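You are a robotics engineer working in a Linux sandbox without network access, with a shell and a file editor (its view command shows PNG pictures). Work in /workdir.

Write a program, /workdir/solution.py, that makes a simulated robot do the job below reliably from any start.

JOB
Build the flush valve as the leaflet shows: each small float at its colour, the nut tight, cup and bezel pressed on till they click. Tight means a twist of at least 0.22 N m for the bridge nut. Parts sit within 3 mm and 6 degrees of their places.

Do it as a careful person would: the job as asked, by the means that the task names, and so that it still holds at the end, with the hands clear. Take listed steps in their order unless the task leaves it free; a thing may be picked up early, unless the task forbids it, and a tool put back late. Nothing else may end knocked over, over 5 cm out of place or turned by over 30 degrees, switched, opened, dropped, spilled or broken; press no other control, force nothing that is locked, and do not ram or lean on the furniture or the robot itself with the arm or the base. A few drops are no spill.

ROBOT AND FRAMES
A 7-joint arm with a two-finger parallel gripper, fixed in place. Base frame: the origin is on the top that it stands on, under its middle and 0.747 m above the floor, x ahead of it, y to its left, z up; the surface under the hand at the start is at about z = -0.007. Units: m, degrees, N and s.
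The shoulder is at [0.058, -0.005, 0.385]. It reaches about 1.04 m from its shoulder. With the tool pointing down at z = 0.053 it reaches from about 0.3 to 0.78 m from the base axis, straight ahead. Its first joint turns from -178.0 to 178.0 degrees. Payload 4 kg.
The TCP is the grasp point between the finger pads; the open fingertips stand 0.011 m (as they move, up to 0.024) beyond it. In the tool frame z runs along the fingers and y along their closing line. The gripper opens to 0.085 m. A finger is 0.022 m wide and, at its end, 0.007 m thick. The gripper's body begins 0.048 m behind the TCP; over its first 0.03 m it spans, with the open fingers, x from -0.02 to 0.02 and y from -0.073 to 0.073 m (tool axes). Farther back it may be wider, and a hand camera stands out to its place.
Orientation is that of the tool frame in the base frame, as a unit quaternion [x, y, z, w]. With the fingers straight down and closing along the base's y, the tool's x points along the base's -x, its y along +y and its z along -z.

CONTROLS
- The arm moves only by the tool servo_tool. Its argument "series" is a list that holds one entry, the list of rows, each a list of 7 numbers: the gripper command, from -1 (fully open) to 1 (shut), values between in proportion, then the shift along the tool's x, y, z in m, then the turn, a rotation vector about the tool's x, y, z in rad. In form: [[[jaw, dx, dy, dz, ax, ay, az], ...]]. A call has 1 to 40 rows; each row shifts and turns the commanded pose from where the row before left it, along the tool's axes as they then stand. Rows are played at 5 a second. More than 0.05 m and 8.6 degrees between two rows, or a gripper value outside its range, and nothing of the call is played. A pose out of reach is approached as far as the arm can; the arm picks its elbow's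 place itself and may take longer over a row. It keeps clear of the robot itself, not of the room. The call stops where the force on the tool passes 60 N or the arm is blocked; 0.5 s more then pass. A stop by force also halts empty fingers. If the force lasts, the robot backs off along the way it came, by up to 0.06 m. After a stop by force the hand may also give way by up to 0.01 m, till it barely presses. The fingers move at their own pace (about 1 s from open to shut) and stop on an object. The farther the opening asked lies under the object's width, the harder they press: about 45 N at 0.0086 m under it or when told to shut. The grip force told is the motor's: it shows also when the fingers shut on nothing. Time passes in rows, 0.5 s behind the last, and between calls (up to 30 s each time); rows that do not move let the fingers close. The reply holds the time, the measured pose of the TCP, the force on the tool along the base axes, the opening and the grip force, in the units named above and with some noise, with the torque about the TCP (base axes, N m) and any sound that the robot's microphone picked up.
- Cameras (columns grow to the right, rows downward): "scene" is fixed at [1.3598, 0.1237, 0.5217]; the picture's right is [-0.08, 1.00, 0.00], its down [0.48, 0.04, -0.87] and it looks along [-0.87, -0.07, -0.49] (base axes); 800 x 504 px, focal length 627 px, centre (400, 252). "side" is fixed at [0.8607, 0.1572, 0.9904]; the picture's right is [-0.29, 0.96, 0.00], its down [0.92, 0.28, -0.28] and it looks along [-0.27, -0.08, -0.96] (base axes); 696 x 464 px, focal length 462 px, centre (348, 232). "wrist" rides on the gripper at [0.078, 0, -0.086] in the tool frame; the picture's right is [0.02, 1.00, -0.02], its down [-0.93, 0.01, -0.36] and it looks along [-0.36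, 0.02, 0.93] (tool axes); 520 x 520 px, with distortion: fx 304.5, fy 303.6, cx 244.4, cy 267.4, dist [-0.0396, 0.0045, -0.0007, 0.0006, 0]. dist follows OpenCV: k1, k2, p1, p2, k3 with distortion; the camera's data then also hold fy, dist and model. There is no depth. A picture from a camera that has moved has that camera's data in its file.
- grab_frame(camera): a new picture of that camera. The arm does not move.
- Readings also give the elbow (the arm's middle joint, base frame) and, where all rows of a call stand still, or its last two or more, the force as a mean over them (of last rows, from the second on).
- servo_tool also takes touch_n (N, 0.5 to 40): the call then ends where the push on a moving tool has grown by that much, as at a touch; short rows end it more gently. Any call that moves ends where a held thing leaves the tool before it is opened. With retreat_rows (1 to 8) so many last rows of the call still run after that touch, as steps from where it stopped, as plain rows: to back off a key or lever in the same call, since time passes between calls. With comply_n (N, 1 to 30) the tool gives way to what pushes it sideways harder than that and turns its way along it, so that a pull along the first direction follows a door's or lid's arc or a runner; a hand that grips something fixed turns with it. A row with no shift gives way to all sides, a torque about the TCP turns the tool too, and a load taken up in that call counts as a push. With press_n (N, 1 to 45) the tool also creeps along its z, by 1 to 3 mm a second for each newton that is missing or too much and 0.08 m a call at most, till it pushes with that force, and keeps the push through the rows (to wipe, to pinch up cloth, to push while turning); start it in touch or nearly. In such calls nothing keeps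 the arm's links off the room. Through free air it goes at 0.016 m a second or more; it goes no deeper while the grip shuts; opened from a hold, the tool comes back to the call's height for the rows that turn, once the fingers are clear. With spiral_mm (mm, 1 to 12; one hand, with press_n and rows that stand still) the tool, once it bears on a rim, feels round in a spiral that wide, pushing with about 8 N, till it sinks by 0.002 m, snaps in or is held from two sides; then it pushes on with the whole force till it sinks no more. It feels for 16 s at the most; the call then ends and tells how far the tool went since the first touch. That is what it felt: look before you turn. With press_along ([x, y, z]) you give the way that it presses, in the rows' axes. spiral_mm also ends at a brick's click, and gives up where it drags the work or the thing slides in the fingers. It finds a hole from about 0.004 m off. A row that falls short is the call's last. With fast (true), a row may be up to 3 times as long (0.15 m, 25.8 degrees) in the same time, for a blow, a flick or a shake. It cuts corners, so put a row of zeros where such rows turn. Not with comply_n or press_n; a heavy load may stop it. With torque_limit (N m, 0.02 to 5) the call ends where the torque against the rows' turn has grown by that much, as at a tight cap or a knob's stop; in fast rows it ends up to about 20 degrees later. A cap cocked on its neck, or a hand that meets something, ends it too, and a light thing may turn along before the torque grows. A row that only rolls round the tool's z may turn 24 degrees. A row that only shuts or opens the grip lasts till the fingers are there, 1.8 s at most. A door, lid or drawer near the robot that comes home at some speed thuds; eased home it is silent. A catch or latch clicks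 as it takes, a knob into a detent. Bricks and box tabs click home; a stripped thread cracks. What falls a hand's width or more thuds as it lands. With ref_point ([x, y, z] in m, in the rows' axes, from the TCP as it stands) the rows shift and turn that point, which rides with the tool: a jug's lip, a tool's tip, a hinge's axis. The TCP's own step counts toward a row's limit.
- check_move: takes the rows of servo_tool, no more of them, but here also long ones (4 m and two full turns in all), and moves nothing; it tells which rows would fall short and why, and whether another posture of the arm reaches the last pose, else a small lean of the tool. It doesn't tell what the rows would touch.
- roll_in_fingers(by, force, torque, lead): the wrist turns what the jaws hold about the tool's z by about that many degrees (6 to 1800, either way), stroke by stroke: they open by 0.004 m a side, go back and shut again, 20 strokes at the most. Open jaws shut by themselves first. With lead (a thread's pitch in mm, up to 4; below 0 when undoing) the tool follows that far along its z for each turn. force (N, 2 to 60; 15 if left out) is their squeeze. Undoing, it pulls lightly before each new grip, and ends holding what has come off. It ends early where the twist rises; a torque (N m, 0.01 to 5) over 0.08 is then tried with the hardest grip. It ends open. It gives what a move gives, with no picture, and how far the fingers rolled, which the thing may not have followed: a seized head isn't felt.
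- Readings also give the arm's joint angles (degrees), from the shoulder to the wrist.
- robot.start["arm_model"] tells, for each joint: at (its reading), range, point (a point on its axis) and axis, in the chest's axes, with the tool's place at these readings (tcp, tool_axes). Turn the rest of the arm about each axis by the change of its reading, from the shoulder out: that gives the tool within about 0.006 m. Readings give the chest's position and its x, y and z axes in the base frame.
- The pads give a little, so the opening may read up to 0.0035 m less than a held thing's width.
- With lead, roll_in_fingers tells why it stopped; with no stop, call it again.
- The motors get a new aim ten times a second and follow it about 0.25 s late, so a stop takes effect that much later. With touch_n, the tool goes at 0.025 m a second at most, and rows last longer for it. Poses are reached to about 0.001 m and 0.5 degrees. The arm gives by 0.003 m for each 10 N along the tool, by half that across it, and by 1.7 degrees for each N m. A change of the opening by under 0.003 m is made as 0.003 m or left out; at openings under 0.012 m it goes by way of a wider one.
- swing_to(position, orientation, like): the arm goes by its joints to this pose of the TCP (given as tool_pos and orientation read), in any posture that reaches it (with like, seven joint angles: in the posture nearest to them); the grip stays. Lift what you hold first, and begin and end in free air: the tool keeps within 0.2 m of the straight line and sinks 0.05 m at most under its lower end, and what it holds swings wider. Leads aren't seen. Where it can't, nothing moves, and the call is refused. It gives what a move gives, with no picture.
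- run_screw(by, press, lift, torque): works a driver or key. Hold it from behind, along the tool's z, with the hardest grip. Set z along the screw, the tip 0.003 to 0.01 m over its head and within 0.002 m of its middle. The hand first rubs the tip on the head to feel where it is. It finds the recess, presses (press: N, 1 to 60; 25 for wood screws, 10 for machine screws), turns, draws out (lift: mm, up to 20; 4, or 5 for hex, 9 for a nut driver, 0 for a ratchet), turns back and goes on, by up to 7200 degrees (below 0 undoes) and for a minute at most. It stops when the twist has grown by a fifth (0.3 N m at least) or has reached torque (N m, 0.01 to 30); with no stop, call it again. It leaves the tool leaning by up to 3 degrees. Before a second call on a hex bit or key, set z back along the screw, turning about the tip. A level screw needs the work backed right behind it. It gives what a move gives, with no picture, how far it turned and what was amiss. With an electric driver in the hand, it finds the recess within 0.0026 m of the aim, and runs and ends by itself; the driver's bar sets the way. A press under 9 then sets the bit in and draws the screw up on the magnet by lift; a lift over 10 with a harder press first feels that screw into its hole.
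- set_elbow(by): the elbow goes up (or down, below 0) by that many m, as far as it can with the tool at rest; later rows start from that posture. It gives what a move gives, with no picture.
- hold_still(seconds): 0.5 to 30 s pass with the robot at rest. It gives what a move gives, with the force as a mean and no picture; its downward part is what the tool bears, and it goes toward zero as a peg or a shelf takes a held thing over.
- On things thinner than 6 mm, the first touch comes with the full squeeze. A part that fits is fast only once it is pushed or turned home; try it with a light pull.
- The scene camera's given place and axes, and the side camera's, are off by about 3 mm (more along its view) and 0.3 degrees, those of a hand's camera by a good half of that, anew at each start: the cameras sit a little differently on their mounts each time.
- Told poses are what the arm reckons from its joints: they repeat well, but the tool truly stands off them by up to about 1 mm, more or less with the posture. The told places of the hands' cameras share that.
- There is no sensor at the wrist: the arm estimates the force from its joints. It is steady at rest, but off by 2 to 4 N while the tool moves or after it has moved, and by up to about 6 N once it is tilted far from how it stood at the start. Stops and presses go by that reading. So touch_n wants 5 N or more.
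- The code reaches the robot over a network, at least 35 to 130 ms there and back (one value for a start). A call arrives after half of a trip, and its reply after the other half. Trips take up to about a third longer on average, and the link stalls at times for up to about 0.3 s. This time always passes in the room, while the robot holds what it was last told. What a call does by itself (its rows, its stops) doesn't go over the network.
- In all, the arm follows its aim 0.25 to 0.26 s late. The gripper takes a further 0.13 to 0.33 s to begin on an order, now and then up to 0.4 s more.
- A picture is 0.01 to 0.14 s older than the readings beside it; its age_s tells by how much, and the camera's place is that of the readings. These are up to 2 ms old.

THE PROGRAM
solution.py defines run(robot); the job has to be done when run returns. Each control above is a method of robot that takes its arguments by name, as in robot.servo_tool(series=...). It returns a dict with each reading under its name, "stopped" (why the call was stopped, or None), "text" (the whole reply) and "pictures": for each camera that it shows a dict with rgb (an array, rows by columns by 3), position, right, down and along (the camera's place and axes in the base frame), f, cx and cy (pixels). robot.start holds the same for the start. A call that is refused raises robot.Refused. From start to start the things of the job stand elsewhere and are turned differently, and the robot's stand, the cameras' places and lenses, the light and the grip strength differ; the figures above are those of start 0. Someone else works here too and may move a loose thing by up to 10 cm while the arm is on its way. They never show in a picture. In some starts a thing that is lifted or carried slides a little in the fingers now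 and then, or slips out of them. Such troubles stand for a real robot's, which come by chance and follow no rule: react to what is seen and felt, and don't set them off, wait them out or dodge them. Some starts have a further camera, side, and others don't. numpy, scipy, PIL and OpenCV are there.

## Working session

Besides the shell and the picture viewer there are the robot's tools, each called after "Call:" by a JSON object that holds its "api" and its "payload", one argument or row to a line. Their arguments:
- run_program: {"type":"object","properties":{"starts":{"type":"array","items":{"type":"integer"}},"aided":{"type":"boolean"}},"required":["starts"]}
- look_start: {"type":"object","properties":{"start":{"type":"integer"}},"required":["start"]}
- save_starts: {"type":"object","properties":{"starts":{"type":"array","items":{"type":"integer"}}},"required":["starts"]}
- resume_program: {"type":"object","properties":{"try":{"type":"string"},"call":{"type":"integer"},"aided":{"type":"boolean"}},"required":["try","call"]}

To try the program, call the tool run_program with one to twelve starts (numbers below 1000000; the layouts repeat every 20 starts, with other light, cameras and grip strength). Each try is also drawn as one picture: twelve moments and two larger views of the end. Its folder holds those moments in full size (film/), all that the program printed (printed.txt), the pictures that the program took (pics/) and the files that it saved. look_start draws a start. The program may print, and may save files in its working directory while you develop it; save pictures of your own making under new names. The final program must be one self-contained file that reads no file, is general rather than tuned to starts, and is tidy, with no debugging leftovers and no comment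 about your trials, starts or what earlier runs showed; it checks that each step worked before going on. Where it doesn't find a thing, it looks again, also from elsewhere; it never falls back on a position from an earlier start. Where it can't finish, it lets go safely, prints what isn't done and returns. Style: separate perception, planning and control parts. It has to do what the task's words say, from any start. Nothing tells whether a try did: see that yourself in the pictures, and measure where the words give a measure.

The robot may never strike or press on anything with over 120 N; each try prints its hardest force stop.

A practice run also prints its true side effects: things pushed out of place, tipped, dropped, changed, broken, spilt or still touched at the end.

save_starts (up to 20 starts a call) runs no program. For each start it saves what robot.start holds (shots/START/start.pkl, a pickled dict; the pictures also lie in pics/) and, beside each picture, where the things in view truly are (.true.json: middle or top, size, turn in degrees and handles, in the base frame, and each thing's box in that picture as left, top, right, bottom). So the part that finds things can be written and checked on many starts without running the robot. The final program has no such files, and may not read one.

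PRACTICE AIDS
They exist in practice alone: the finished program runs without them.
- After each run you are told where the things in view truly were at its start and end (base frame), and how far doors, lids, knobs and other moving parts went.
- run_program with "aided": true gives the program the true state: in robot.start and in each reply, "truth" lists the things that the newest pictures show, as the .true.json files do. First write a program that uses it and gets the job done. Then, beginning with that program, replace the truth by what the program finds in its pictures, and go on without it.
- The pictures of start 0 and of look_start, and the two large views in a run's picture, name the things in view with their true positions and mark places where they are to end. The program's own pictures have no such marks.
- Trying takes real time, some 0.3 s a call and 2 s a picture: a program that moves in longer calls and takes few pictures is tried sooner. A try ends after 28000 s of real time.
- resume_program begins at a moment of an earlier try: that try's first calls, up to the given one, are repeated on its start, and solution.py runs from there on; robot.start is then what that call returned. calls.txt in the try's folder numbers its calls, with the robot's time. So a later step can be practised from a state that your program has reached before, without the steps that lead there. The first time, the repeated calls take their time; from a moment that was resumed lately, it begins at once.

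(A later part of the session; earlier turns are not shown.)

Call:
{"api": "run_program", "payload": {
  "starts": [1,16],
  "aided": true
}}

```text
start 1: the program ran to its end; ended at 784 s after 433 calls; force stops 0; side effects: none; picture: runs/013_start1/film.png
truly, at the start (base frame, m): flush valve body middle [0.519, -0.114, 0.077], turned -86.0 degrees; valve seal middle [0.841, -0.283, 0.009], turned 129.0 degrees; valve piston middle [0.754, -0.216, 0.015], turned -155.0 degrees; main float middle [0.343, 0.15, 0.022], turned 180.0 degrees; long float stop middle [0.513, 0.128, 0.024], turned 69.0 degrees; half flush float middle [0.683, -0.377, 0.016], turned 127.0 degrees; short float stop middle [0.693, -0.218, 0.012], turned -29.0 degrees; full flush float middle [0.611, -0.321, 0.016], turned 121.0 degrees; valve bridge middle [0.292, 0.029, 0.007], turned -56.0 degrees; ring button middle [0.445, 0.057, 0.015], turned 107.0 degrees; centre button middle [0.685, -0.269, 0.019], turned -165.0 degrees; bridge nut middle [0.367, 0.064, 0.009], turned -109.0 degrees; button cup middle [0.755, -0.353, 0.017], turned -2.0 degrees; button bezel middle [0.419, 0.208, 0.01], turned -131.0 degrees; flush valve leaflet middle [0.372, -0.338, 0.131], turned 122.0 degrees; float tray middle [0.735, -0.301, 0.005], turned 129.0 degrees
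truly, at the end (base frame, m): flush valve body middle [0.517, -0.112, 0.077], turned -95.0 degrees; valve seal middle [0.517, -0.112, 0.034], turned 49.0 degrees; valve piston middle [0.517, -0.112, 0.053], turned 133.0 degrees; main float middle [0.518, -0.112, 0.083], turned -20.0 degrees; long float stop middle [0.521, -0.066, 0.05], turned -42.0 degrees; half flush float middle [0.521, -0.066, 0.084], turned 61.0 degrees; short float stop middle [0.514, -0.158, 0.038], turned 85.0 degrees; full flush float middle [0.513, -0.159, 0.06], turned -169.0 degrees; valve bridge middle [0.517, -0.112, 0.116], turned -94.0 degrees; ring button middle [0.445, 0.057, 0.015], turned 107.0 degrees; centre button middle [0.685, -0.269, 0.019], turned -165.0 degrees; bridge nut middle [0.517, -0.112, 0.132], turned 52.0 degrees; button cup middle [0.755, -0.353, 0.017], turned -2.0 degrees; button bezel middle [0.419, 0.208, 0.01], turned -131.0 degrees; flush valve leaflet middle [0.372, -0.338, 0.131], turned 122.0 degrees
DRAG 259
bridge nut: the fingers did not close on it #303; trying again
bridge nut: the fingers did not close on it #314; trying again
bridge nut: the fingers did not close on it #325; trying again
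bridge nut: the fingers did not close on it #336; trying again
bridge nut: the fingers did not close on it #347; trying again
bridge nut: the fingers did not close on it #358; trying again
bridge nut: the fingers did not close on it #369; trying again
bridge nut: the fingers did not close on it #380; trying again
bridge nut: the fingers did not close on it #391; trying again
Stopped: it is stuck above its seat #432. Not done: bridge nut, button cup, ring button, centre button, button bezel.

start 16: the program ran to its end; ended at 1890 s after 835 calls; force stops 0; side effects: none; picture: runs/013_start16/film.png
truly, at the start (base frame, m): flush valve body middle [0.519, 0.375, 0.081], turned -129.0 degrees; valve seal middle [0.506, 0.059, 0.004], turned 84.0 degrees; valve piston middle [0.494, 0.141, 0.011], turned 118.0 degrees; main float middle [0.415, 0.667, 0.018], turned -93.0 degrees; long float stop middle [0.417, 0.169, 0.021], turned 135.0 degrees; half flush float middle [0.32, 0.073, 0.012], turned -87.0 degrees; short float stop middle [0.468, 0.185, 0.008], turned -120.0 degrees; full flush float middle [0.33, 0.188, 0.012], turned 108.0 degrees; valve bridge middle [0.363, 0.596, 0.002], turned -83.0 degrees; ring button middle [0.49, 0.553, 0.011], turned 131.0 degrees; centre button middle [0.561, 0.616, 0.015], turned -128.0 degrees; bridge nut middle [0.444, 0.586, 0.005], turned -84.0 degrees; button cup middle [0.418, 0.077, 0.013], turned -121.0 degrees; button bezel middle [0.494, 0.684, 0.005], turned -4.0 degrees; flush valve leaflet middle [0.16, 0.424, 0.126], turned 94.0 degrees
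truly, at the end (base frame, m): flush valve body middle [0.519, 0.375, 0.081], turned -129.0 degrees; valve seal middle [0.519, 0.375, 0.034], turned 89.0 degrees; valve piston middle [0.519, 0.375, 0.054], turned -159.0 degrees; main float middle [0.519, 0.374, 0.089], turned -116.0 degrees; long float stop middle [0.551, 0.416, 0.051], turned 112.0 degrees; half flush float middle [0.552, 0.415, 0.09], turned -175.0 degrees; short float stop middle [0.486, 0.334, 0.037], turned 172.0 degrees; full flush float middle [0.487, 0.333, 0.063], turned -157.0 degrees; valve bridge middle [0.519, 0.375, 0.126], turned -128.0 degrees; ring button middle [0.49, 0.553, 0.011], turned 131.0 degrees; centre button middle [0.561, 0.616, 0.015], turned -128.0 degrees; bridge nut middle [0.444, 0.586, 0.005], turned -84.0 degrees; button cup middle [0.418, 0.077, 0.013], turned -121.0 degrees; button bezel middle [0.494, 0.684, 0.005], turned -4.0 degrees; flush valve leaflet middle [0.16, 0.424, 0.126], turned 94.0 degrees
full flush float: it is no longer where it was #190; trying again
valve bridge: it is not on its post #303; trying again
valve bridge: it is nowhere to be seen #362; trying again
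valve bridge: it is nowhere to be seen #421; trying again
valve bridge: it is nowhere to be seen #480; trying again
valve bridge: it is nowhere to be seen #539; trying again
valve bridge: it is nowhere to be seen #598; trying again
valve bridge: it is nowhere to be seen #657; trying again
valve bridge: it is nowhere to be seen #716; trying again
valve bridge: it is nowhere to be seen #775; trying again
Stopped: it is nowhere to be seen #834. Not done: valve bridge, bridge nut, button cup, ring button, centre button, button bezel.
```

```bash
cd /workdir && cat src/30_kinematics.py src/32_space.py src/34_views.py src/36_grasps.py; cat lg.sh
```

```text
# ======================================================================================================
# Planning
# ======================================================================================================

def tool_frame(heading, tilt=0.0):
    """Fingers down with the camera toward the heading; a tilt leans the fingertips that way too."""
    return turn(UP * heading) @ turn((0, -tilt, 0)) @ np.diag([1.0, -1.0, -1.0])


def heading_of(rot):
    return bearing(np.cross(UP, rot[:, 1]))


class Kinematics:
    """The arm's joints, for many postures at once."""

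    def __init__(self, start):
        model = start["arm_model"]
        chest, frame = np.array(start["chest position"]), np.array(start["chest axes"])
        self.limits = np.radians(model["range"])
        self.points, self.axes = chest + np.array(model["point"]) @ frame, unit(np.array(model["axis"]) @ frame)
        self.tcp = chest + np.array(model["tcp"]) @ frame
        self.tool = turn(turn_vector((np.array(model["tool_axes"]) @ frame).T))
        self.tcp, self.tool, self.points, self.axes = (a[0] for a in self.forward(-np.radians([model["at"]])))
        self.upper_arm, self.forearm = np.diff(self.points[[1, 3, 5], 2])
        self.wrist = self.tool.T @ (self.points[5] - self.tcp)

    def forward(self, joints):
        """TCP, tool axes, and each joint's point and axis."""
        rot, shift = np.tile(np.eye(3), (len(joints), 1, 1)), np.zeros((len(joints), 3))
        points, axes = [], []
        for point, axis, angles in zip(self.points, self.axes, np.transpose(joints)):
            points.append(rot @ point + shift)
            axes.append(rot @ axis)
            rot = rot @ turns_about(axis, angles)
            shift = points[-1] - rot @ point
        return rot @ self.tcp + shift, rot @ self.tool, np.stack(points, 1), np.stack(axes, 1)

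    def follow(self, joints, pos, rot, rounds=8):
        """The postures that the smallest joint motions lead to at the given poses, and which of them get there."""
        for _ in range(rounds):
            tcp, tool, points, axes = self.forward(joints)
            miss = np.c_[pos - tcp, 0.3 * turn_vector(rot @ tool.transpose(0, 2, 1))]
            if np.abs(miss).max() < 0.3 * MM:
                break
            slopes = np.concatenate([np.cross(axes, tcp[:, None] - points), 0.3 * axes], 2)
            pull = np.linalg.solve(slopes.transpose(0, 2, 1) @ slopes + 1e-4 * np.eye(6), miss[..., None])
            step = (slopes @ pull)[..., 0]
            joints = joints + step / np.maximum(1, np.abs(step).max(1, keepdims=True) / 0.4)
        return joints, np.abs(miss).max(1) < MM

    def trace(self, joints, runs):
        """For each run of poses, the postures that the arm goes through, and whether it keeps to them."""
        now, history, kept = np.tile(joints, (len(runs), 1)), [], np.ones(len(runs), bool)
        for k in range(max((len(spots) for spots, _ in runs), default=0)):
            pos, rot = (np.array([run[i][min(k, len(run[i]) - 1)] for run in runs]) for i in (0, 1))
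            now, arrived = self.follow(now, pos, rot)
            history.append(now)
            kept &= arrived
        return [(np.array(history)[:, i], kept[i]) for i in range(len(runs))]

    def postures(self, pos, rot):
        """Elbow-up postures for N poses: 2N rows, with the wrist bent one way and then the other."""
        span = pos + rot @ self.wrist - self.points[1]
        a, b = self.upper_arm, self.forearm
        length = np.clip(np.linalg.norm(span, axis=1), a - b + 0.01, a + b - 0.002)
        joints = np.zeros((len(pos), 7))
        joints[:, 0] = np.arctan2(span[:, 1], span[:, 0])
        joints[:, 1] = (np.arctan2(np.hypot(span[:, 0], span[:, 1]), span[:, 2])
                        - np.arccos((a * a + length ** 2 - b * b) / (2 * a * length)))
        joints[:, 3] = np.pi - np.arccos((a * a + b * b - length ** 2) / (2 * a * b))
        basis = np.stack([np.cross(self.axes[5], self.axes[4]), self.axes[5], self.axes[4]], 1)
        rest = basis.T @ self.tool @ self.forward(joints)[1].transpose(0, 2, 1) @ rot @ self.tool.T @ basis
        roll, bend = np.arctan2(rest[:, 1, 2], rest[:, 0, 2]), np.arccos(np.clip(rest[:, 2, 2], -1, 1))
        spin = np.arctan2(rest[:, 1, 0] - rest[:, 0, 1], rest[:, 0, 0] + rest[:, 1, 1]) - roll
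        joints[:, 4:] = np.c_[roll, bend, spin * np.sign(self.axes[4] @ self.axes[6])]
        flipped = joints * (1, 1, 1, 1, 1, -1, 1) + (0, 0, 0, 0, np.pi, 0, np.pi)
        return self.follow(wrap(np.r_[joints, flipped]), np.r_[pos, pos], np.r_[rot, rot], 5)

    def slack(self, joints):
        """How far each posture is from its nearest joint limit, or from a straight elbow."""
        room = np.minimum(joints - self.limits[:, 0], self.limits[:, 1] - joints)
        room[:, [4, 6]] = room[:, [4, 6]] / 3 - 2 * DEG
        return np.minimum(room.min(1), (joints[:, 3] - 16 * DEG) / 2)

    def best_slack(self, pos, rot):
        joints, arrived = self.postures(pos, rot)
        return np.where(arrived, self.slack(joints), -1).reshape(2, -1).max(0)

    def forearm_points(self, joints):
        points = self.forward(joints)[2]
        share = np.linspace(0, 1, 7)[:, None]
        return points[:, None, 3] + share * (points[:, None, 5] - points[:, None, 3])


TRAVEL_STEP, TRAVEL_TURN, LEAST_SLACK, AMPLE_ROOM = 0.025, 7 * DEG, 1.5 * DEG, 0.02


def fill_with_balls(shape):
    """Balls (x, y, z, radius) that fill a shape's boxes, with bare points on their corners."""
    balls = []
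    for box in shape.boxes:
        radius = (box[:, 1] - box[:, 0]).min() / 2
        ticks = [np.linspace(low + radius, high - radius, int(np.ceil((high - low - 2 * radius) / radius / 1.6 - 1e-6)) + 1)
                 for low, high in box]
        for spots, size in ((ticks, radius), (box, 0.0)):
            balls += [(*centre, size) for centre in np.stack(np.meshgrid(*spots), -1).reshape(-1, 3)]
    return np.array(balls).reshape(-1, 4)


def hand_balls(opening, held=None):
    """The hand, the wrist and what the fingers hold, as balls in the tool frame."""
    balls = [fill_with_balls(Shape(boxes=HAND_BOXES + finger_boxes(opening))),
             [(0, 0, -z, 0.042 if z < 0.26 else 0.055) for z in np.arange(0.115, 0.33, 0.025)]]
    if held is not None:
        rim = held.to_base(held.shape.outline(-UP)[0][::3])
        balls.append(np.c_[rim, np.zeros(len(rim))])
    return np.vstack(balls)


def clearances(centres, radii, obstacles):
    """For each set of balls (first axis), the least room beyond the obstacles' margins."""
    radii, points = np.broadcast_to(radii, centres.shape[:-1]).ravel(), centres.reshape(-1, 3)
    room, lows, highs = np.full(len(points), AMPLE_ROOM), points.T - radii, points.T + radii
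    for obstacle in obstacles:
        low, high = obstacle.solid.bounds(obstacle.margin + AMPLE_ROOM)
        near = np.flatnonzero(np.all([(highs[k] > low[k]) & (lows[k] < high[k]) for k in range(3)], 0))
        if len(near):
            room[near] = np.minimum(room[near], obstacle.solid.distance(points[near]) - radii[near] - obstacle.margin)
    return room.reshape(len(centres), -1).min(1)


def balls_at(balls, pos, rot):
    """The balls' centres with the tool at each pose."""
    return pos[..., None, :] + balls[:, :3] @ np.swapaxes(rot, -1, -2)


def straight(start, end, rot):
    """Poses along a line, without the first."""
    spots = np.linspace(start, end, 2 + int(np.linalg.norm(end - start) / TRAVEL_STEP))[1:]
    return spots, np.tile(rot, (len(spots), 1, 1))


def arc(start, start_rot, end, end_rot, long_way):
    """Poses round the base from one pose to another, without the first; the hand turns the short or the long way."""
    round_base, turning = bearing(end) - bearing(start), heading_of(end_rot) - heading_of(start_rot)
    twist = wrap(turning - round_base)
    sweep = round_base + twist - long_way * np.copysign(2 * np.pi, twist)
    lean = turn_vector(turn(-UP * turning) @ end_rot @ start_rot.T)
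    radii = np.hypot(*start[:2]), np.hypot(*end[:2])
    length = np.linalg.norm([max(radii) * round_base, radii[1] - radii[0], end[2] - start[2]])
    shares = np.linspace(0, 1, 2 + int(max(length / TRAVEL_STEP, (abs(sweep) + np.linalg.norm(lean)) / TRAVEL_TURN)))[1:]
    radius, angle, z = (np.array([radii[0], bearing(start), start[2]])
                        + np.outer(shares, [radii[1] - radii[0], round_base, end[2] - start[2]])).T
    return (np.c_[radius * np.cos(angle), radius * np.sin(angle), z],
            np.array([turn(UP * sweep * share) @ turn(lean * share) @ start_rot for share in shares]))


@dataclass
class Reach:
    """Places that the TCP visits in turn with one orientation. `way` holds the poses that lead to the first."""
    path: np.ndarray
    rot: np.ndarray
    cost: float = 0.0
    grasp: Solid = None
    gap: float = 0.0
    way: tuple = None


class Space:
    """Tells where the arm can be, and how it gets there, without touching the things of the workplace."""

    FOREARM_RADIUS = 0.055
    EASY_RADIUS = 0.55

    def __init__(self, kinematics, place):
        self.kinematics, self.place = kinematics, place

    def room(self, pos, rot, balls, obstacles):
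        centres = balls_at(balls, pos, rot)
        lowest = (centres[..., 2] - balls[:, 3]).reshape(len(centres), -1).min(1)
        return np.where(lowest < self.place.table_z, -1.0, clearances(centres, balls[:, 3], obstacles))

    def rank(self, reaches, balls, obstacles):
        """The reaches that are clear and within the joints' ranges, cheapest first."""
        if not reaches:
            return []
        paths, rots = np.array([r.path for r in reaches]), np.array([r.rot for r in reaches])
        room = self.room(paths, rots[:, None], balls, obstacles)
        slack = np.min([self.kinematics.best_slack(paths[:, stage], rots) for stage in range(paths.shape[1])], 0)
        cost = (np.array([r.cost for r in reaches]) + 6 * np.exp(-np.maximum(room, 0) / (4 * MM))
                + 4 * np.exp(-np.maximum(slack, 0) / (6 * DEG)))
        return [replace(reaches[k], cost=cost[k]) for k in np.argsort(cost) if room[k] > 0 and slack[k] > LEAST_SLACK]

    def ways(self, pos, rot, reach, balls):
        """Ways for the hand that go up, across and down to a reach, lowest first.

        Across, they pass over wherever the valve may have been pushed to meanwhile.
        """
        goal, obstacles = reach.path[0], self.place.obstacles()
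        allowed = np.minimum(self.room(np.array([pos, goal]), np.array([rot, reach.rot]), balls, obstacles) - 2 * MM, 0)
        for level in self.place.table_z + np.array([0.0, 0.16, 0.2, 0.23, 0.26, 0.3, 0.35, 0.42]):
            for pull in (0.0, 1.5):
                tops = []
                for end in (pos, goal):
                    rise = max(level - end[2], 0)
                    tops.append(end + rise * UP + min(pull * rise, 1) * (self.EASY_RADIUS * unit(end * FLAT) - end * FLAT))
                up, down = straight(pos, tops[0], rot), straight(tops[1], goal, reach.rot)
                if any(self.room(*leg, balls, obstacles).min() < least for leg, least in zip((up, down), allowed)):
                    continue
                for long_way in (False, True):
                    across = arc(tops[0], rot, tops[1], reach.rot, long_way)
                    if self.room(*across, balls, obstacles + self.place.valve_range()).min() > 5 * MM:
                        yield tuple(np.concatenate(column) for column in zip(up, across, down))

    def route(self, arm, reaches, balls):
        """The best of the reaches that the arm can get to and go through from where it is, with its way."""
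        options = []
        for reach in reaches[:24]:
            if options and reach.cost > min(option.cost for option in options) - 0.8:
                break
            ways = list(islice(self.ways(arm.aim_pos, arm.aim_rot, reach, balls), 6))
            runs = [(np.r_[spots, reach.path], np.r_[rots, [reach.rot] * len(reach.path)]) for spots, rots in ways]
            for way, (postures, arrived) in zip(ways, self.kinematics.trace(arm.joints, runs)):
                slack = self.kinematics.slack(postures)
                forearm = clearances(self.kinematics.forearm_points(postures), self.FOREARM_RADIUS, self.place.obstacles())
                if arrived and slack.min() > min(LEAST_SLACK, slack[0]) - DEG and forearm.min() >= min(0, forearm[0]):
                    strain = len(way[0]) / 60 + 0.5 * (np.abs(postures[-1, 2::2]).max() / (120 * DEG)) ** 4
                    options.append(replace(reach, way=way, cost=reach.cost + strain))
        return min(options, key=lambda option: option.cost, default=None)

    def postures_over(self, reaches, height, balls):
        """Poses high over the reaches, each with a posture from which the arm has a way to them."""
        for reach in reaches[:12]:
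            pos = self.EASY_RADIUS * unit(reach.path[0] * FLAT) + height * UP
            for joints, arrived in zip(*self.kinematics.postures(pos[None], reach.rot[None])):
                arm = SimpleNamespace(aim_pos=pos, aim_rot=reach.rot, joints=joints)
                if arrived and self.kinematics.slack(joints[None])[0] > 0 and self.route(arm, [reach], balls):
                    yield pos, reach.rot, joints


HEADINGS = np.arange(0, 360, 15) * DEG


def plan_views(space, mount, eye, points):
    """Ways to hold the camera at `eye` so that it shows the points, best first."""
    fingers, reaches = Shape(boxes=finger_boxes(FULL_OPENING)), []
    aim, best_ray = unit(np.mean(points, 0) - eye), unit(mount.axes[2] - 0.2 * mount.axes[1])
    for heading in HEADINGS:
        for tilt in np.arange(-20, 71, 10) * DEG:
            rot = tool_frame(heading, tilt)
            pos, off_axis = eye - rot @ mount.eye, np.arccos(min(aim @ rot @ best_ray, 1))
            if off_axis < 25 * DEG:
                missed = 1 - mount.would_show(points, pos, rot, fingers).mean()
                reaches.append(Reach(pos[None], rot, 10 * missed + 2 * off_axis))
    return space.rank(reaches, hand_balls(FULL_OPENING) + (0, 0, 0, 0.01), space.place.obstacles())


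TILTS, LYING_TILTS = np.array([-30, -20, -10, 0, 10, 20, 30, 38, 45]) * DEG, np.array([-55, -45, -35, 50, 60, 70]) * DEG
PICK_GAP, RELEASE_GAP, HOVER = 6 * MM, 4 * MM, 0.08


def jaw_opening(part, scale, gap=0.0):
    return min(part.width * MM * scale + 2 * gap, FULL_OPENING)


def working_hand(part, scale, gap):
    """The room that the hand takes up between holding the part and standing open around it."""
    return np.unique(np.r_[hand_balls(jaw_opening(part, scale)), hand_balls(jaw_opening(part, scale, gap))], axis=0)


def holding(part, scale, tilt, lying=False):
    """The part in the tool frame when a hand with that tilt to its axis takes it.

    On a lying part the pads must not stand out beyond its side, which rests on the ground.
    """
    rot, side = tool_frame(0, tilt), np.copysign(PAD_HALF_WIDTH, tilt)
    corner = rot @ (-side, 0, tip_reach(jaw_opening(part, scale)))
    offset, height = PAD_HALF_WIDTH * (np.cos(tilt) - abs(np.sin(tilt))), part.grip_height * MM * scale
    if lying:
        offset = max(offset, 2 * PAD_HALF_WIDTH * np.cos(tilt) - jaw_opening(part, scale) / 2 + 2.5 * MM, 0)
        height = min(height, part.shape.height * scale - 9 * MM - offset * abs(np.tan(tilt)))
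    return Solid(part.shape, corner + (np.sign(side) * offset, 0, -height), scale=scale).seen_from(np.zeros(3), rot)


def tool_pose(grasp, solid):
    """The tool's pose that puts what it holds at the solid's place."""
    rot = solid.rot @ grasp.rot.T
    return solid.pos - rot @ grasp.pos, rot


def spun(part, solid, flips=False):
    """The solid turned in the ways that leave it looking the same."""
    ends = [solid] + [solid.moved(spin=solid.rot[:, 0] * np.pi, about=solid.middle)] * (flips and part.fits_either_way_up)
    return [end.moved(spin=end.axis * angle) for end in ends for angle in (HEADINGS if part.is_round else (0, np.pi))]


def nearest_tool_pose(part, grasp, solid, rot):
    """Of the tool poses that put a held part at the solid's place, the one turned least from `rot`."""
    now = grasp.carried_by(np.zeros(3), rot)
    solid = max(spun(part, solid, flips=True), key=lambda each: (each.rot * now.rot).sum())
    if part.is_round:
        solid = solid.moved(spin=solid.axis * (turn_vector(now.rot @ solid.rot.T) @ solid.axis))
    return tool_pose(grasp, solid)


def plan_placings(space, part, grasp):
    """Ways to put a held part on its post, best first.

    Each path has two places to sight the post from, the place over it and the lowest that the hand can reach.
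    """
    place, reaches = space.place, []
    balls, obstacles = working_hand(part, place.scale, RELEASE_GAP), place.obstacles(part, 2 * MM)
    lifts = np.linspace(1, 0, 24) ** 1.5 * (part.entry - part.seat + 5) * MM * place.scale
    engaged = lifts <= (lifts[0] - 13 * MM if part.fastening == "loose" else 0)
    for seat in spun(part, place.seat(part)):
        pos, rot = tool_pose(grasp, seat)
        room = np.minimum.accumulate(space.room(pos + lifts[:, None] * UP, rot, balls, obstacles))
        lowest = min((balls_at(balls, pos, rot)[:, 2] - balls[:, 3]).min(), seat.pos[2])
        for least in (0.0, 3 * MM):
            if (engaged & (room > least)).any():
                slide, over = lifts[room > least].min(), pos + lifts[0] * UP
                back, aside = unit(np.cross(rot[:, 1], UP)), unit(rot[:, 1] * FLAT)
                above = pos + UP * (place.valve_top() + 0.02 - lowest)
                sights = [above + 0.05 * back + side * 0.04 * aside for side in (-1, 1)]
                reaches.append(Reach(np.array([*sights, over, pos + slide * UP]), rot, (slide / 0.035) ** 2, grasp=grasp))
    return space.rank(reaches, balls, obstacles)


def from_above(pos):
    return pos + np.linspace(HOVER, 0, 5)[:, None] * UP


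def grasp_choices(part, scale, lying):
    """Ways to hold a part, each with its cost, cheapest first: at any tilt, also higher up or off its middle."""
    shifts = [(0, 0, 0)]
    if not part.is_round:
        shifts += [(along, 0, 0) for along in (-20, 20, -40, 40)]
    elif not lying and part.grip_height < 10 and part is not SEAL:
        shifts += [(0, 0, 11 - part.grip_height)]
    choices = []
    for tilt in LYING_TILTS if lying else TILTS:
        grasp = holding(part, scale, tilt, lying)
        for shift in shifts:
            cost = abs(tilt - part.best_tilt) / (15 * DEG) + abs(shift[0]) / 20 + shift[2] / 3
            choices.append((cost, grasp.moved(-grasp.rot @ shift * MM)))
    return sorted(choices, key=lambda choice: choice[0])


def pick_obstacles(place, part):
    return place.obstacles(part, 2 * MM if place.is_on_valve(place.loose[part]) else 8 * MM)


def plan_picks(space, part, failed):
    """Ways to take a loose part that also let the hand put it on its post, best first.

    Hand orientations like those that have failed before come last.
    """
    place, options = space.place, []
    lying = place.loose[part].lean > 45 * DEG
    for cost, grasp in grasp_choices(part, place.scale, lying):
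        if options and cost > options[0].cost:
            break
        picks, poses = [], [tool_pose(grasp, solid) for solid in spun(part, place.loose[part], flips=lying)]
        for gap, pinch in ((PICK_GAP, 0), (2 * MM, 2)):
            reaches = [Reach(from_above(pos), rot, grasp=grasp, gap=gap,
                             cost=cost + pinch + 10 * abs(rot[2, 1]) + 3 * sum((rot * bad).sum() > 2.8 for bad in failed))
                       for pos, rot in poses]
            picks += space.rank(reaches, working_hand(part, place.scale, gap), pick_obstacles(place, part))
        for placing in plan_placings(space, part, grasp)[:1] if picks else ():
            options += [replace(pick, cost=pick.cost + placing.cost) for pick in picks]
        options.sort(key=lambda option: option.cost)
    return options


def pick_is_clear(space, part, reach):
    balls = working_hand(part, space.place.scale, reach.gap)
    return space.room(reach.path, reach.rot, balls, pick_obstacles(space.place, part)).min() > -1.5 * MM


def plan_drags(space, part):
    """Ways to draw a hemmed-in part into the open, with a corner of the shut fingertips in its bore."""
    solid, obstacles = space.place.loose[part], space.place.obstacles(part)
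    if solid.lean > 10 * DEG or part.post != "tube" or part is CENTRE_BUTTON or space.place.is_on_valve(solid):
        return []
    rim, shifts = solid.to_base(solid.shape.outline(UP)[0]), grid(0.02, 0.005)
    shift = shifts[clearances(rim + shifts[:, None], 0.0, obstacles).argmax()]
    reaches = []
    for heading in HEADINGS:
        for tilt in (35 * DEG, -30 * DEG):
            rot = tool_frame(heading, tilt)
            corner = rot @ (-np.copysign(PAD_HALF_WIDTH, tilt), 0, tip_reach(0))
            pos = solid.top - 3.5 * MM * UP - corner - 1.5 * MM * unit(rot[:, 2] * FLAT)
            reaches.append(Reach(np.array([pos + HOVER * UP, pos, pos + shift]), rot))
    return space.rank(reaches, hand_balls(0), obstacles)


def plan_presses(space, part):
    """The opening that sets both fingertips on a fitted part's rim, and ways to come down on it."""
    place = space.place
    opening = (part.shape.tubes[-1, 2:4].sum() - 7 * MM) * place.scale
    opening = max(opening, 44.6 * MM * place.scale) if part is BEZEL else opening
    pos = place.seat(part).top + tip_reach(opening) * UP
    reaches = [Reach(np.array([pos + 0.03 * UP, pos]), tool_frame(heading)) for heading in HEADINGS]
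    return opening, space.rank(reaches, hand_balls(opening), place.fixtures)


def plan_set_downs(space, part, grasp, near):
    """Ways to stand a held part on a free spot near the given solid, or else to lay it down as that lies."""
    place, reaches = space.place, []
    for shift in grid(0.06, 0.03):
        ground = place.ground(near.middle + shift)
        upright = Solid(part.shape, near.middle * FLAT + shift + UP * ground, scale=place.scale)
        for cost, spot in enumerate([upright, near.moved(shift + UP * (ground - place.ground(near.middle)))]):
            for solid in spun(part, spot.moved(MM * UP), flips=True):
                pos, rot = tool_pose(grasp, solid)
                if rot[2, 2] < -0.5:
                    reaches.append(Reach(from_above(pos), rot, 3 * cost + np.linalg.norm(shift) / 0.03))
    return space.rank(reaches, np.r_[working_hand(part, place.scale, PICK_GAP), hand_balls(0, grasp)], place.obstacles())
#!/bin/bash
# lg.sh run from to
sed -n "/$2/,/$3/p" runs/$1/log.txt | sed -E 's/stopped in row ([0-9]+): the force on the tool changed by as much as was asked[^|]*/TOUCH\1/g; s/np.float64//g; s/, .press_along.: \[[^]]*\]//; s/  +/ /g; s/\[ /[/g' | cut -c1-${4:-260}
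```

```bash
cd /workdir; cat src/26_find.py; cat pv.py
```

```text
FOUND, STILL_THERE = 0.62, 0.45
REACH_AREA = (-0.35, -1.05), (1.1, 1.05)
WIDE_REACHES = (6, 5, 4, 3, 2, 1.5)


def half_turn(step):
    return np.arange(0, 180, step) * DEG


def colour_doubt(solid, colour, pictures, others=()):
    """How much (from 0 up) the solid's colour in the pictures speaks against its being the thing of that colour."""
    core = solid.to_base(solid.shape.core())
    seen = np.vstack([picture.colours(picture.project(core[picture.shows(core, others)])) for picture in pictures])
    angle = np.arccos(min(unit(np.median(seen, 0) + 8) @ unit(np.add(colour, 8.0)), 1)) if len(seen) else 0.0
    return max(angle - 13 * DEG, angle / 20) / (20 * DEG)


def share_in_view(solid, pictures, others=()):
    core = solid.to_base(solid.shape.core())
    return max(picture.shows(core, others, border=8).mean() for picture in pictures)


def refine(solid, pictures, others=(), across=2 * MM, height=0.5 * MM, lean=0.0, growth=0.0, reaches=(4, 3, 2, 1.5)):
    """The solid moved to where the pictures show it, within the given freedoms, and the fit."""
    yaw = 3 * DEG if len(solid.shape.boxes) or abs(solid.axis[2]) < 0.9 else 0.0

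    def place(values, _=None):
        return solid.moved(values[:3], values[3:6], solid.middle, values[6])

    fit = fit_edges(place, [across, across, height, lean, lean, yaw, growth], pictures, others, reaches)
    return place(fit.values), fit


def best_shift(solid, pictures, shifts, others=()):
    return solid.moved(shifts[sum(edge_scores(solid, picture, shifts, others) for picture in pictures).argmax()])


def paper_contrast(picture, poses, inner, outer):
    """For each pose (x, y, yaw), how much whiter the picture is at the inner points than at the outer ones."""
    whiteness = np.log(cv2.morphologyEx(picture.smooth.min(-1), cv2.MORPH_CLOSE, np.ones((11, 11))) + 10)
    shifts, rots = (poses * FLAT)[:, None], turns_about(UP, -poses[:, 2])
    inner, outer = (picture.project(points @ rots + shifts) for points in (inner, outer))
    steps = np.clip((sample(whiteness, inner) - sample(whiteness, outer)) / 0.3, -1, 1) - 0.3
    return (steps * sample(picture.clear, inner) * sample(picture.clear, outer)).mean(1)


def find_leaflet(pictures, table_z):
    """The sloping leaflet, or None. The best of many poses are narrowed down to where its border shows."""
    sheet = Solid(LEAFLET, UP * (table_z + 2 * MM), turn((LEAFLET_SLOPE, 0, 0)))
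    (left, right), (bottom, top), _ = LEAFLET.boxes[0]
    corners = np.array([(left, bottom, 0), (right, bottom, 0), (right, top, 0), (left, top, 0)])
    sides = [(a + (b - a) / 8, b + (a - b) / 8) for a, b in zip(corners, np.roll(corners, -1, 0))]
    border, tangents = segments(sides, 0.05)
    poses = np.vstack([grid(0.8, 0.04) + (0.3, 0, yaw) for yaw in np.arange(0, 360, 10) * DEG])
    nudges = np.vstack([grid(1, 0.5) + UP * yaw for yaw in np.linspace(-4, 4, 5)])
    for margin in (40 * MM, 25 * MM, 14 * MM, 8 * MM, 4 * MM):
        inner, outer = (sheet.to_base(border + side * margin * np.cross(tangents, UP)) for side in (-1, 1))
        scores = sum(paper_contrast(picture, poses, inner, outer) for picture in pictures)
        best = poses[np.argsort(-scores)[:150]]
        poses = (best[:, None] + margin * nudges).reshape(-1, 3)
    return sheet.moved(best[0] * FLAT, best[0] * UP) if scores.max() > 0.2 else None


def find_trays(view, yaws, count):
    """Likely trays in a view at the height of their rims, each with its score."""
    def sides(yaw, half_gap, half_length):
        ends = [[(side * x, -half_length, 0), (side * x, half_length, 0)] for side in (-1, 1) for x in (half_gap, half_gap - 4 * MM)]
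        return view.match(*segments(np.array(ends) @ turn(-UP * yaw), view.cell))

    widths, lengths = (np.arange(low, high, view.cell) for low, high in TRAY_HALF_SIZES)
    scores, sizes = [], []
    for yaw in yaws:
        long = np.array([sides(yaw, width, lengths[0] - 0.01) for width in widths])
        short = np.array([sides(yaw + np.pi / 2, length, widths[0] - 0.01) for length in lengths])
        scores.append((long.max(0) + short.max(0)) / 2)
        sizes.append(np.uint8([long.argmax(0), short.argmax(0)]))
    trays = []
    for point, layer, score in view.peaks(scores, count, 2 * widths[0]):
        width, length = sizes[layer][(..., *view.cell_of(point))]
        rim = tray_rim(widths[width], lengths[length])
        trays.append((Solid(rim, point - UP * TRAY_RIM, turn(UP * yaws[layer])), score))
    return trays


def find_body(pictures, place, area):
    """The valve's body, or None. When it is first found, its size and the table's height are measured too."""
    known = place.body is not None
    view = TopView(pictures, area, place.table_z + PLATE.height, 3 * MM)
    guesses = [guess for scale in ([place.scale] if known else [0.93, 0.98, 1.03, 1.08])
               for guess in view.search(Solid(PLATE, UP * place.table_z, scale=scale), half_turn(4), 4)]
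    guesses.sort(key=lambda guess: colour_doubt(guess[0], PLATE_COLOUR, pictures) - guess[1])
    best, best_support = None, STILL_THERE
    for plate, _ in guesses[:4]:
        body = replace(plate, shape=BODY)
        if known and body.rot[:, 0] @ place.body.rot[:, 0] < 0:
            body = body.moved(spin=UP * np.pi)
        fitted, freedom = place.with_body(body).valve()[1:], {} if known else {"height": 5 * MM, "growth": 0.03}
        body = best_shift(body, pictures, grid(6 * MM, MM), fitted)
        body, fit = refine(body, pictures, fitted, 4 * MM, reaches=WIDE_REACHES, **freedom)
        if fit.support > best_support:
            best, best_support = body, fit.support
    return best


def read_marks(body, picture):
    """How much redder the mark at the body's +x end is than the one at its -x end; 0 where they don't show."""
    xs, zs = (ticks.ravel() for ticks in np.meshgrid(np.linspace(-5, 5, 5), np.linspace(21, 27, 4)))
    side, redness = np.sign(body.to_local(picture.eye)[1]), []
    for end in (-ROD_OFFSET, ROD_OFFSET):
        patch = body.to_base(np.c_[end + xs, 0 * xs + 12 * side, zs] * MM)
        if not picture.shows(patch).all():
            return 0.0
        red, green, _ = picture.colours(picture.project(patch)).mean(0)
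        redness.append((red - green) / (red + green))
    return redness[1] - redness[0]


def rest_poses(part, scale, fallen):
    """How a part may rest over the origin: the solid, the height of its clearest edges and the yaws to try."""
    upright = Solid(part.shape, np.zeros(3), scale=scale)
    poses = [(upright, upright.height, [0.0] if part.is_round else half_turn(4))]
    if fallen and part.is_round:
        lying = upright.moved(UP * upright.radius - upright.middle, (0, np.pi / 2, 0), upright.middle)
        poses.append((lying, upright.radius, half_turn(10)))
        if not part.fits_either_way_up:
            poses.append((lying, upright.radius, half_turn(10) + np.pi))
            poses.append((upright.moved(spin=(0, np.pi, 0), about=upright.middle), upright.height, [0.0]))
    return poses


def part_sightings(part, pictures, place, area, others, fallen):
    """Places in the area where the part seems to rest, each with its merit."""
    level = place.table_z + TRAY_FLOOR / 2
    for pose, height, yaws in rest_poses(part, place.scale, fallen):
        for guess, score in TopView(pictures, area, level + height, 1.2 * MM).search(pose.moved(UP * level), yaws, 3 + 3 * fallen):
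            if score < (0.25 if fallen else 0.45) or any(overlap(guess, other) for other in others):
                continue
            guess = guess.moved(UP * (place.ground(guess.middle) - level))
            solid, fit = refine(best_shift(guess, pictures, grid(4 * MM, 0.8 * MM), others), pictures, others)
            if fallen and fit.support < 0.75:
                leaning, loose_fit = refine(solid, pictures, others, 4 * MM, 4 * MM, 10 * DEG, reaches=WIDE_REACHES * 2)
                if loose_fit.support > fit.support + 0.15:
                    solid, fit = leaning, loose_fit
            if share_in_view(solid, pictures, others) > 0.5:
                yield fit.support - colour_doubt(solid, part.colour, pictures, others), solid


def overlap(solid, other):
    """Whether two things can't both be where they are said to be."""
    spots = np.linspace(solid.middle, solid.middle * FLAT + other.middle * UP, 4)
    return other.distance(spots).min() < 6 * MM


def update_parts(place, pictures, area, parts, fallen=()):
    """Brings the places of the loose parts up to date; those in `fallen` are looked for on any face."""
    confirmed = {}
    for part, solid in list(place.loose.items()):
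        others = place.valve() + [other for other in place.loose.values() if other is not solid]
        if share_in_view(solid, pictures, others) > 0.8:
            solid, fit = refine(solid, pictures, others, height=0.2 * MM)
            if fit.support - colour_doubt(solid, part.colour, pictures, others) > STILL_THERE:
                confirmed[part] = solid
            else:
                place.last_seen[part] = place.loose.pop(part).middle
    others = place.valve() + list(confirmed.values())
    sightings = [(*sighting, part) for part in parts if part not in confirmed
                 for sighting in part_sightings(part, pictures, place, area, others, part in fallen)]
    for merit, solid, part in sorted(sightings, key=lambda sighting: -sighting[0]):
        if merit > FOUND and part not in confirmed and not any(overlap(solid, other) for other in confirmed.values()):
            confirmed[part] = solid
    place.loose.update(confirmed)
    return confirmed


def measure_body(place, pictures):
    """The body where nearby pictures show it, and the fit.

    The camera is known best near the fingers, so a small turn of the whole view about them is fitted along.
    """
    def placed(values):
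        return place.body.moved(values[:3], UP * values[3])

    def seen(values, picture):
        return placed(values).moved(spin=values[4:], about=picture.hand.pos)

    fit = fit_edges(seen, [2 * MM, 2 * MM, 0.3 * MM, 1.5 * DEG] + [0.05 * DEG] * 3, pictures, place.valve()[1:], WIDE_REACHES)
    return placed(fit.values), fit


def find_on_post(part, pictures, place):
    """The part where it sits on its post, be that at its seat or stuck higher up, and the fit."""
    others = [place.seat(other) for other in place.fitted if other is not part] + [place.body]
    heights = np.arange(part.seat, part.entry + 3, 2.0)
    scores = [sum(edge_scores(place.seat(part, height), picture, grid(1.6 * MM, 0.8 * MM), others) for picture in pictures).max()
              for height in heights]
    found = [refine(place.seat(part), pictures, others, MM, MM, 0.5 * DEG)]
    for height in heights[np.argsort(scores)[-3:]]:
        solid, fit = refine(place.seat(part, height), pictures, others, 2 * MM, 3 * MM, 6 * DEG, reaches=WIDE_REACHES * 2)
        found.append((solid, replace(fit, support=0.85 * fit.support)))
    return max(found, key=lambda each: each[1].support)


def is_seated(solid, seat):
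    return abs(solid.pos[2] - seat.pos[2]) < 3 * MM and solid.lean < 5 * DEG
import sys,pickle,glob,cv2,numpy as np,mont
def pics(run):
    out={}
    with open(glob.glob(f'/workdir/runs/{run}')[0]+'/pics.pkl','rb') as f:
        while True:
            try: r=pickle.load(f); out[r[0]]=r
            except EOFError: return out
if __name__=='__main__':
    # pv.py run cols scale n|tag ...
    P=pics(sys.argv[1]); ims=[]
    for a in sys.argv[4:]:
        for n in ([int(a)] if a.isdigit() else [k for k in P if a in P[k][5]]):
            i=np.ascontiguousarray(P[n][2]['rgb']).copy(); cv2.putText(i,f'{n} {P[n][5]}',(4,16),0,0.6,(255,255,0),2); ims.append(i)
    mont.montage(ims,'v/a.png',int(sys.argv[2]),float(sys.argv[3]))
```

```bash
cd /workdir && ./lg.sh 013_start1 "===== bridge nut" "#315" 200; echo; ./lg.sh 013_start1 "#415" "#433" 200; echo; ./lg.sh 013_start16 "#288" "#304" 200
```

```text
===== bridge nut cpu 51
 #293 servo p [367.3 63.5 117.8] e [0.7 -0.1 -0.9] F [-0.6 -1.9 2. ] Mz 0.12 w 84.7/0 
travel n=476 cost 4.6 tilt 0 gap 6 q [43. 41. 44. 133. -63. 30. -8.]
 #294 servo p [367.2 63.3 117.7] e [0.6 -0.3 -1. ] F [-0.8 -1.6 2. ] Mz 0.11 w 48.7/0 
 #295 picture pick bridge nut t=510
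parts seen 2 known 5 missing [] []
 #296 servo p [367.2 63.3 45.7] e [0.6 -0.3 -1.1] F [0.5 -2.7 1.5] Mz 0.01 w 48.7/0 
 #297 picture pick bridge nut t=511
parts seen 2 known 5 missing [] []
 #298 servo p [367.1 64.2 45.6] e [0.4 -0.2 -1.2] F [0.5 -2.8 1.3] Mz 0.0 w 48.7/0 
 #299 servo touch_n=9 p [367.1 64.1 36.8] e [0.4 -0.3 -1.3] F [1.2 -2.4 1.2] Mz 0.06 w 48.7/0 
 #300 servo p [366.9 64.2 39.2] e [0.2 -0.2 1.1] F [1.9 -2.7 6.3] Mz -0.07 w 30.4/1 
 #301 picture close_on bridge nut t=516
 #302 servo p [366.7 64.1 39.3] e [0. -0.3 1.2] F [2.2 -2.9 -0.2] Mz -0.05 w 49.3/0 
 #303 servo p [366.8 64.4 118.6] e [0.1 0. -0.7] F [-0.4 -0.2 -0.2] Mz 0.06 w 49.3/0 
FAILED the fingers did not close on it
 #304 servo p [367.2 64.4 118.2] e [0.4 0.4 -0.4] F [0.1 -1.3 1.5] Mz 0.04 w 49.3/0 
travel n=476 cost 4.9 tilt 0 gap 6 q [11. 34. -1. 132. 3. 14. 106.]
 #305 servo p [367.2 64.4 118.2] e [0.4 0.4 -0.4] F [0.1 -1.4 1.5] Mz 0.04 w 49.3/0 
 #306 picture pick bridge nut t=528
parts seen 1 known 5 missing [] []
 #307 servo p [366.9 63.6 46.1] e [0.1 -0.4 -0.6] F [1.5 -0.5 0.4] Mz 0.04 w 49.3/0 
 #308 picture pick bridge nut t=530
parts seen 1 known 5 missing [] []
 #309 servo p [366.4 64. 46.4] e [0. -0. -0.3] F [1.4 -0.9 0.2] Mz 0.02 w 49.3/0 
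 #310 servo touch_n=9 p [366.3 64. 38.1] e [-0.1 -0. 0.2] F [0.5 -1. 2.7] Mz 0.14 w 49.3/0 
 #311 servo p [365.7 63.6 39.4] e [0. 0. 0.] F [0. -2. 8.1] Mz 0.04 w 27.5/0 
 #312 picture close_on bridge nut t=534
 #313 servo p [365.6 63.6 39.2] e [-0.1 0. -0.2] F [1. -1.2 1.4] Mz 0.1 w 48.7/0 
 #314 servo p [366.1 64.1 117.8] e [0.4 0.5 -1.4] F [-0.3 -1.1 0.3] Mz -0.14 w 48.7/0 
FAILED the fingers did not close on it
 #315 servo p [366.4 64. 116.6] e [0. 0. 0.] F [-0.5 -1. 0.4] Mz 0.09 w 48.7/0 

 #415 servo p [517.2 -113.6 190.7] e [-0.5 -0.4 -0.4] F [0. -1.1 -0.4] Mz 0.07 w 36.0/23 
 #416 servo touch_n=6 p [517.4 -113.9 185.6] e [-0.3 -0.7 -0.2] F [1.1 -1.5 0.4] Mz 0.0 w 36.0/23 
felt True part at [-0.3 -0.1 164.5]
 #417 servo touch_n=7 p [517.7 -113.7 158.5] e [-0. -0.5 1.3] F [1.4 -2.5 6.4] Mz 0.11 w 36.0/23 
felt True part at [-0. -0.6 135.2]
 #418 servo p [517.7 -113.7 158.4] e [-0. -0.5 1.2] F [0.8 -1.7 1.1] Mz 0.09 w 45.2/0 
 #419 roll_ by=720,force=20,torque=0.3,lead=1.5 p [518.7 -114.1 162.7] e [0. 0. 0.] F [1.1 -2. -1. ] Mz -0.2 w 18.3/39 the grip shut on nothing 
 #420 roll_ by=720,force=20,torque=0.3,lead=1.5 p [517.7 -112.5 163.3] e [0. 0. 0.] F [1.1 -2.9 0.9] Mz 0.1 w 29.3/0 the twist at the wrist rose to the torque asked for 
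 #421 servo p [517.5 -112.2 208.7] e [-0.2 0.3 -0. ] F [1.2 -1.3 0. ] Mz -0.02 w 45.2/0 
 #422 servo p [517.6 -112.3 208.6] e [-0.1 0.2 -0.1] F [1.1 -1.2 0. ] Mz -0.02 w 85.3/0 
 #423 servo p [460.8 -142.5 209. ] e [-0.5 0.8 0.3] F [1.9 -0.6 0.5] Mz 0.07 w 85.3/0 
 #424 picture check_seated bridge nut t=764
 #425 servo p [475.8 -64.4 208.6] e [-0.5 0.3 -0.1] F [0.3 -3.2 0.7] Mz 0.0 w 85.3/0 
 #426 picture check_seated bridge nut t=766
body 1 [-1.27 1.95 -0.04] [-2.23 0. 0. -0. ] sup 0.42
 #427 servo p [476.4 -73.7 328. ] e [0.3 0.1 0.1] F [-1. -2. 0.1] Mz 0.05 w 85.3/0 
travel n=106 cost 0.3 tilt 10 gap 0 q [15. 16. 26. 106. -1. 52. -35.]
 #428 picture follow_body bridge nut t=769
on post bridge nut [0.17 -0.05 3.62] lean 0.1 sup 0.83 TRUE d[0.4 -0.3 4.4] tilt 0
 #429 servo p [509.2 -53.8 254.4] e [-0.6 -0.2 0.1] F [-0.3 -1. 0.3] Mz 0.05 w 85.3/0 
travel n=37 cost 1.4 tilt -20 gap 0 q [11. 25. 37. 116. -49. 42. -92.]
 #430 picture check_seated bridge nut t=775
 #431 servo p [519.5 -121.3 238. ] e [-0.7 0.5 -0.4] F [1.1 -1.2 0.9] Mz 0.07 w 85.3/0 
travel n=39 cost 0.6 tilt -10 gap 0 q [-8. 39. 9. 84. -3. 67. 17.]
 #432 picture check_seated bridge nut t=781
on post bridge nut [0.57 -0.4 5. ] lean 0.5 sup 0.78 TRUE d[0.4 -0.3 4.4] tilt 0
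FAILED it is stuck above its seat
 #433 servo p [535. -125.2 399.2] e [-0.6 -0.1 -0.8] F [0.1 -1. 0.8] Mz -0.03 w 85.3/0 

 #288 servo p [519.4 374.8 199.1] e [0.5 1.1 0.3] F [1.4 1.3 -0.4] Mz 0.01 w 39.6/32 
 #289 servo p [519.4 374.5 197.6] e [0.6 0.8 -0.4] F [1.4 0.4 -0.5] Mz -0.01 w 39.6/32 
 #290 servo p [519. 374.6 198.7] e [0.2 0.9 -0.1] F [1.4 0.3 -0.4] Mz -0.02 w 39.6/32 
 #291 servo touch_n=6 p [519.6 374.9 193.3] e [0.8 1.2 -0.2] F [2.2 -0.4 0.4] Mz 0.05 w 39.6/31 
felt True part at [0.4 -0.2 165. ]
 #292 servo touch_n=7 p [519.2 374.8 146.8] e [0. 0. 0.] F [0.1 -0.1 2.1] Mz 0.12 w 39.6/32 
felt True part at [0.2 0.1 120.4]
 #293 servo p [519. 374.8 145.9] e [-0.2 0. -0.9] F [0.7 -0.1 -0.4] Mz 0.21 w 47.7/0 
 #294 servo p [519.2 374.6 215.3] e [0. -0.2 -1.1] F [2.1 -0.1 -0.7] Mz -0.01 w 47.7/0 
 #295 servo p [519.2 374.7 215.2] e [0. -0.1 -1.2] F [2. -0.1 -1. ] Mz 0.01 w 85.2/0 
 #296 servo p [519.4 310.5 215.7] e [-0. 0. -0.7] F [2.8 0.7 0.8] Mz -0.03 w 85.2/0 
 #297 picture check_seated valve bridge t=498
 #298 servo p [456.8 360.3 215.1] e [0.1 0.1 -1.3] F [2.2 1.2 -0.7] Mz 0.14 w 85.2/0 
 #299 picture check_seated valve bridge t=500
body 1 [-0.04 0.11 -0.11] [-0.18 -0.01 -0. -0. ] sup 0.53
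on post valve bridge [-0.82 0.42 25.46] lean 2.1 sup 0.27 TRUE d[20.5 249.2 -1.2] tilt 0
 #300 servo p [500.4 87.2 267.8] e [-0.3 0.3 -1. ] F [4.5 1.3 -0.2] Mz -0.06 w 85.2/0 
travel n=49 cost 1.0 tilt -20 gap 0 q [-25. 47. -78. 112. 72. 73. 69.]
 #301 picture check_seated valve bridge t=505
 #302 servo p [497.5 137.2 250.7] e [0.1 0.5 -1. ] F [0.7 1.1 -0.4] Mz -0.03 w 85.2/0 
travel n=54 cost 0.6 tilt -10 gap 0 q [-11. 43. -44. 87. 24. 69. -52.]
 #303 picture check_seated valve bridge t=511
on post valve bridge [1.8 -2.49 43. ] lean 10.0 sup 0.15 TRUE d[20.5 249.2 -1.2] tilt 0
FAILED it is not on its post
 #304 servo p [491.1 94.9 205.2] e [0. -0.1 -1. ] F [1.6 0.7 -1.6] Mz 0.01 w 85.2/0 
```

```bash
cd /workdir && for r in 013_start1 013_start16; do grep -E "=====|^body|^on post|^hold|^felt" runs/$r/log.txt | sed -E 's/ +/ /g' | awk '/=====/{printf "\n%s: ", $2" "$3; next} /^body/{printf "b%s ", $NF; next} /^hold/{printf "h%s%s ", $4, ($5=="SLID"?"SLID":""); next} /^felt/{printf "[%s %s] ", substr($2,1,1), $NF; next} /^on post/{for(i=1;i<=NF;i++) if($i=="sup") printf "P%s ", $(i+1)}'; done; python3 pv.py 013_start16 4 0.7 297 299 280 282
```

```text
b0.77 b0.82 
valve seal: h0.80/0.83 b0.85 h0.76/0.83 b0.88 b0.87 h0.68/0.83 b0.88 [T 164.7]] [T 68.4]] b0.88 P0.77 
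valve piston: h0.82/0.78 b0.88 h0.79/0.78 b0.92 b0.91 h0.77/0.78 b0.91 [T 164.2]] [T 69.7]] b0.91 P0.61 
main float: h0.93/0.89 b0.88 h0.93/0.89 b0.91 b0.91 h0.93/0.89 b0.91 [T 164.8]] [F 70.7]] b0.88 P0.74 
short float: h0.83/0.77SLID b0.93 h0.84/0.77 b0.93 b0.93 h0.74/0.77SLID b0.93 [T 136.7]] [F 33.3]] b0.94 P0.71 
long float: h0.78/0.79 b0.94 h0.83/0.79 b0.88 b0.90 h0.79/0.79 b0.91 [T 136.5]] [T 31.6]] b0.89 P0.89 
full flush: h0.90/0.80 b0.96 h0.87/0.80 b0.90 b0.94 h0.85/0.80 b0.93 [T 136.7]] [T 51.3]] b0.92 P0.91 
half flush: h0.76/0.78 b0.92 h0.74/0.78 b0.91 b0.92 h0.84/0.78 b0.90 [T ]] [T 77.5]] b0.87 P0.90 
valve bridge: h0.99/1.00 b0.89 h0.99/1.00 b0.92 b0.85 h0.98/1.00 b0.84 [T 165.3]] [T ]] b0.68 P0.89 
bridge nut: h0.82/0.95 b0.84 h0.80/0.95 b0.92 b0.88 h0.83/0.95 b0.86 [T 164.5]] [T 135.2]] b0.42 P0.83 P0.78 b0.68 b0.66 
valve seal: h0.68/0.56 b0.80 h0.68/0.56 b0.83 b0.81 h0.64/0.56 b0.83 [T ]] [T 39.3]] b0.82 P0.78 
valve piston: h0.88/0.85 b0.83 h0.78/0.85 b0.88 b0.87 h0.83/0.85 b0.87 [T 165.2]] [T 76.4]] b0.83 P0.69 
main float: h0.96/0.94 b0.78 h0.90/0.94 b0.83 b0.81 h0.88/0.94 b0.83 [T 166.1]] [T 69.9]] b0.79 P0.73 
short float: h0.88/0.82SLID b0.88 h0.78/0.82 b0.86 b0.84 h0.80/0.82 b0.86 [T 136.9]] [T 32.7]] b0.84 P0.82 
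long float: h0.92/0.95 b0.82 h0.94/0.95 b0.82 b0.83 h0.95/0.95 b0.80 [T 137.3]] [T 63.8]] b0.81 P0.83 
full flush: h0.90/0.81 b0.82 h0.77/0.81 b0.80 b0.83 h0.84/0.81 b0.79 [T 137.3]] [T 51.7]] b0.78 P0.91 
half flush: h0.85/0.86 b0.82 h0.84/0.86 b0.87 b0.84 h0.78/0.86 b0.82 [T 136.6]] [T 106.2]] b0.81 P0.85 
valve bridge: h0.94/1.00 b0.75 h0.98/1.00 b0.86 b0.81 h0.97/1.00 b0.82 [T ]] [T 120.4]] b0.53 P0.27 P0.15 Traceback (most recent call last):
  File "/workdir/pv.py", line 13, in <module>
    i=np.ascontiguousarray(P[n][2]['rgb']).copy(); cv2.putText(i,f'{n} {P[n][5]}',(4,16),0,0.6,(255,255,0),2); ims.append(i)
                           ~^^^
KeyError: 282
```

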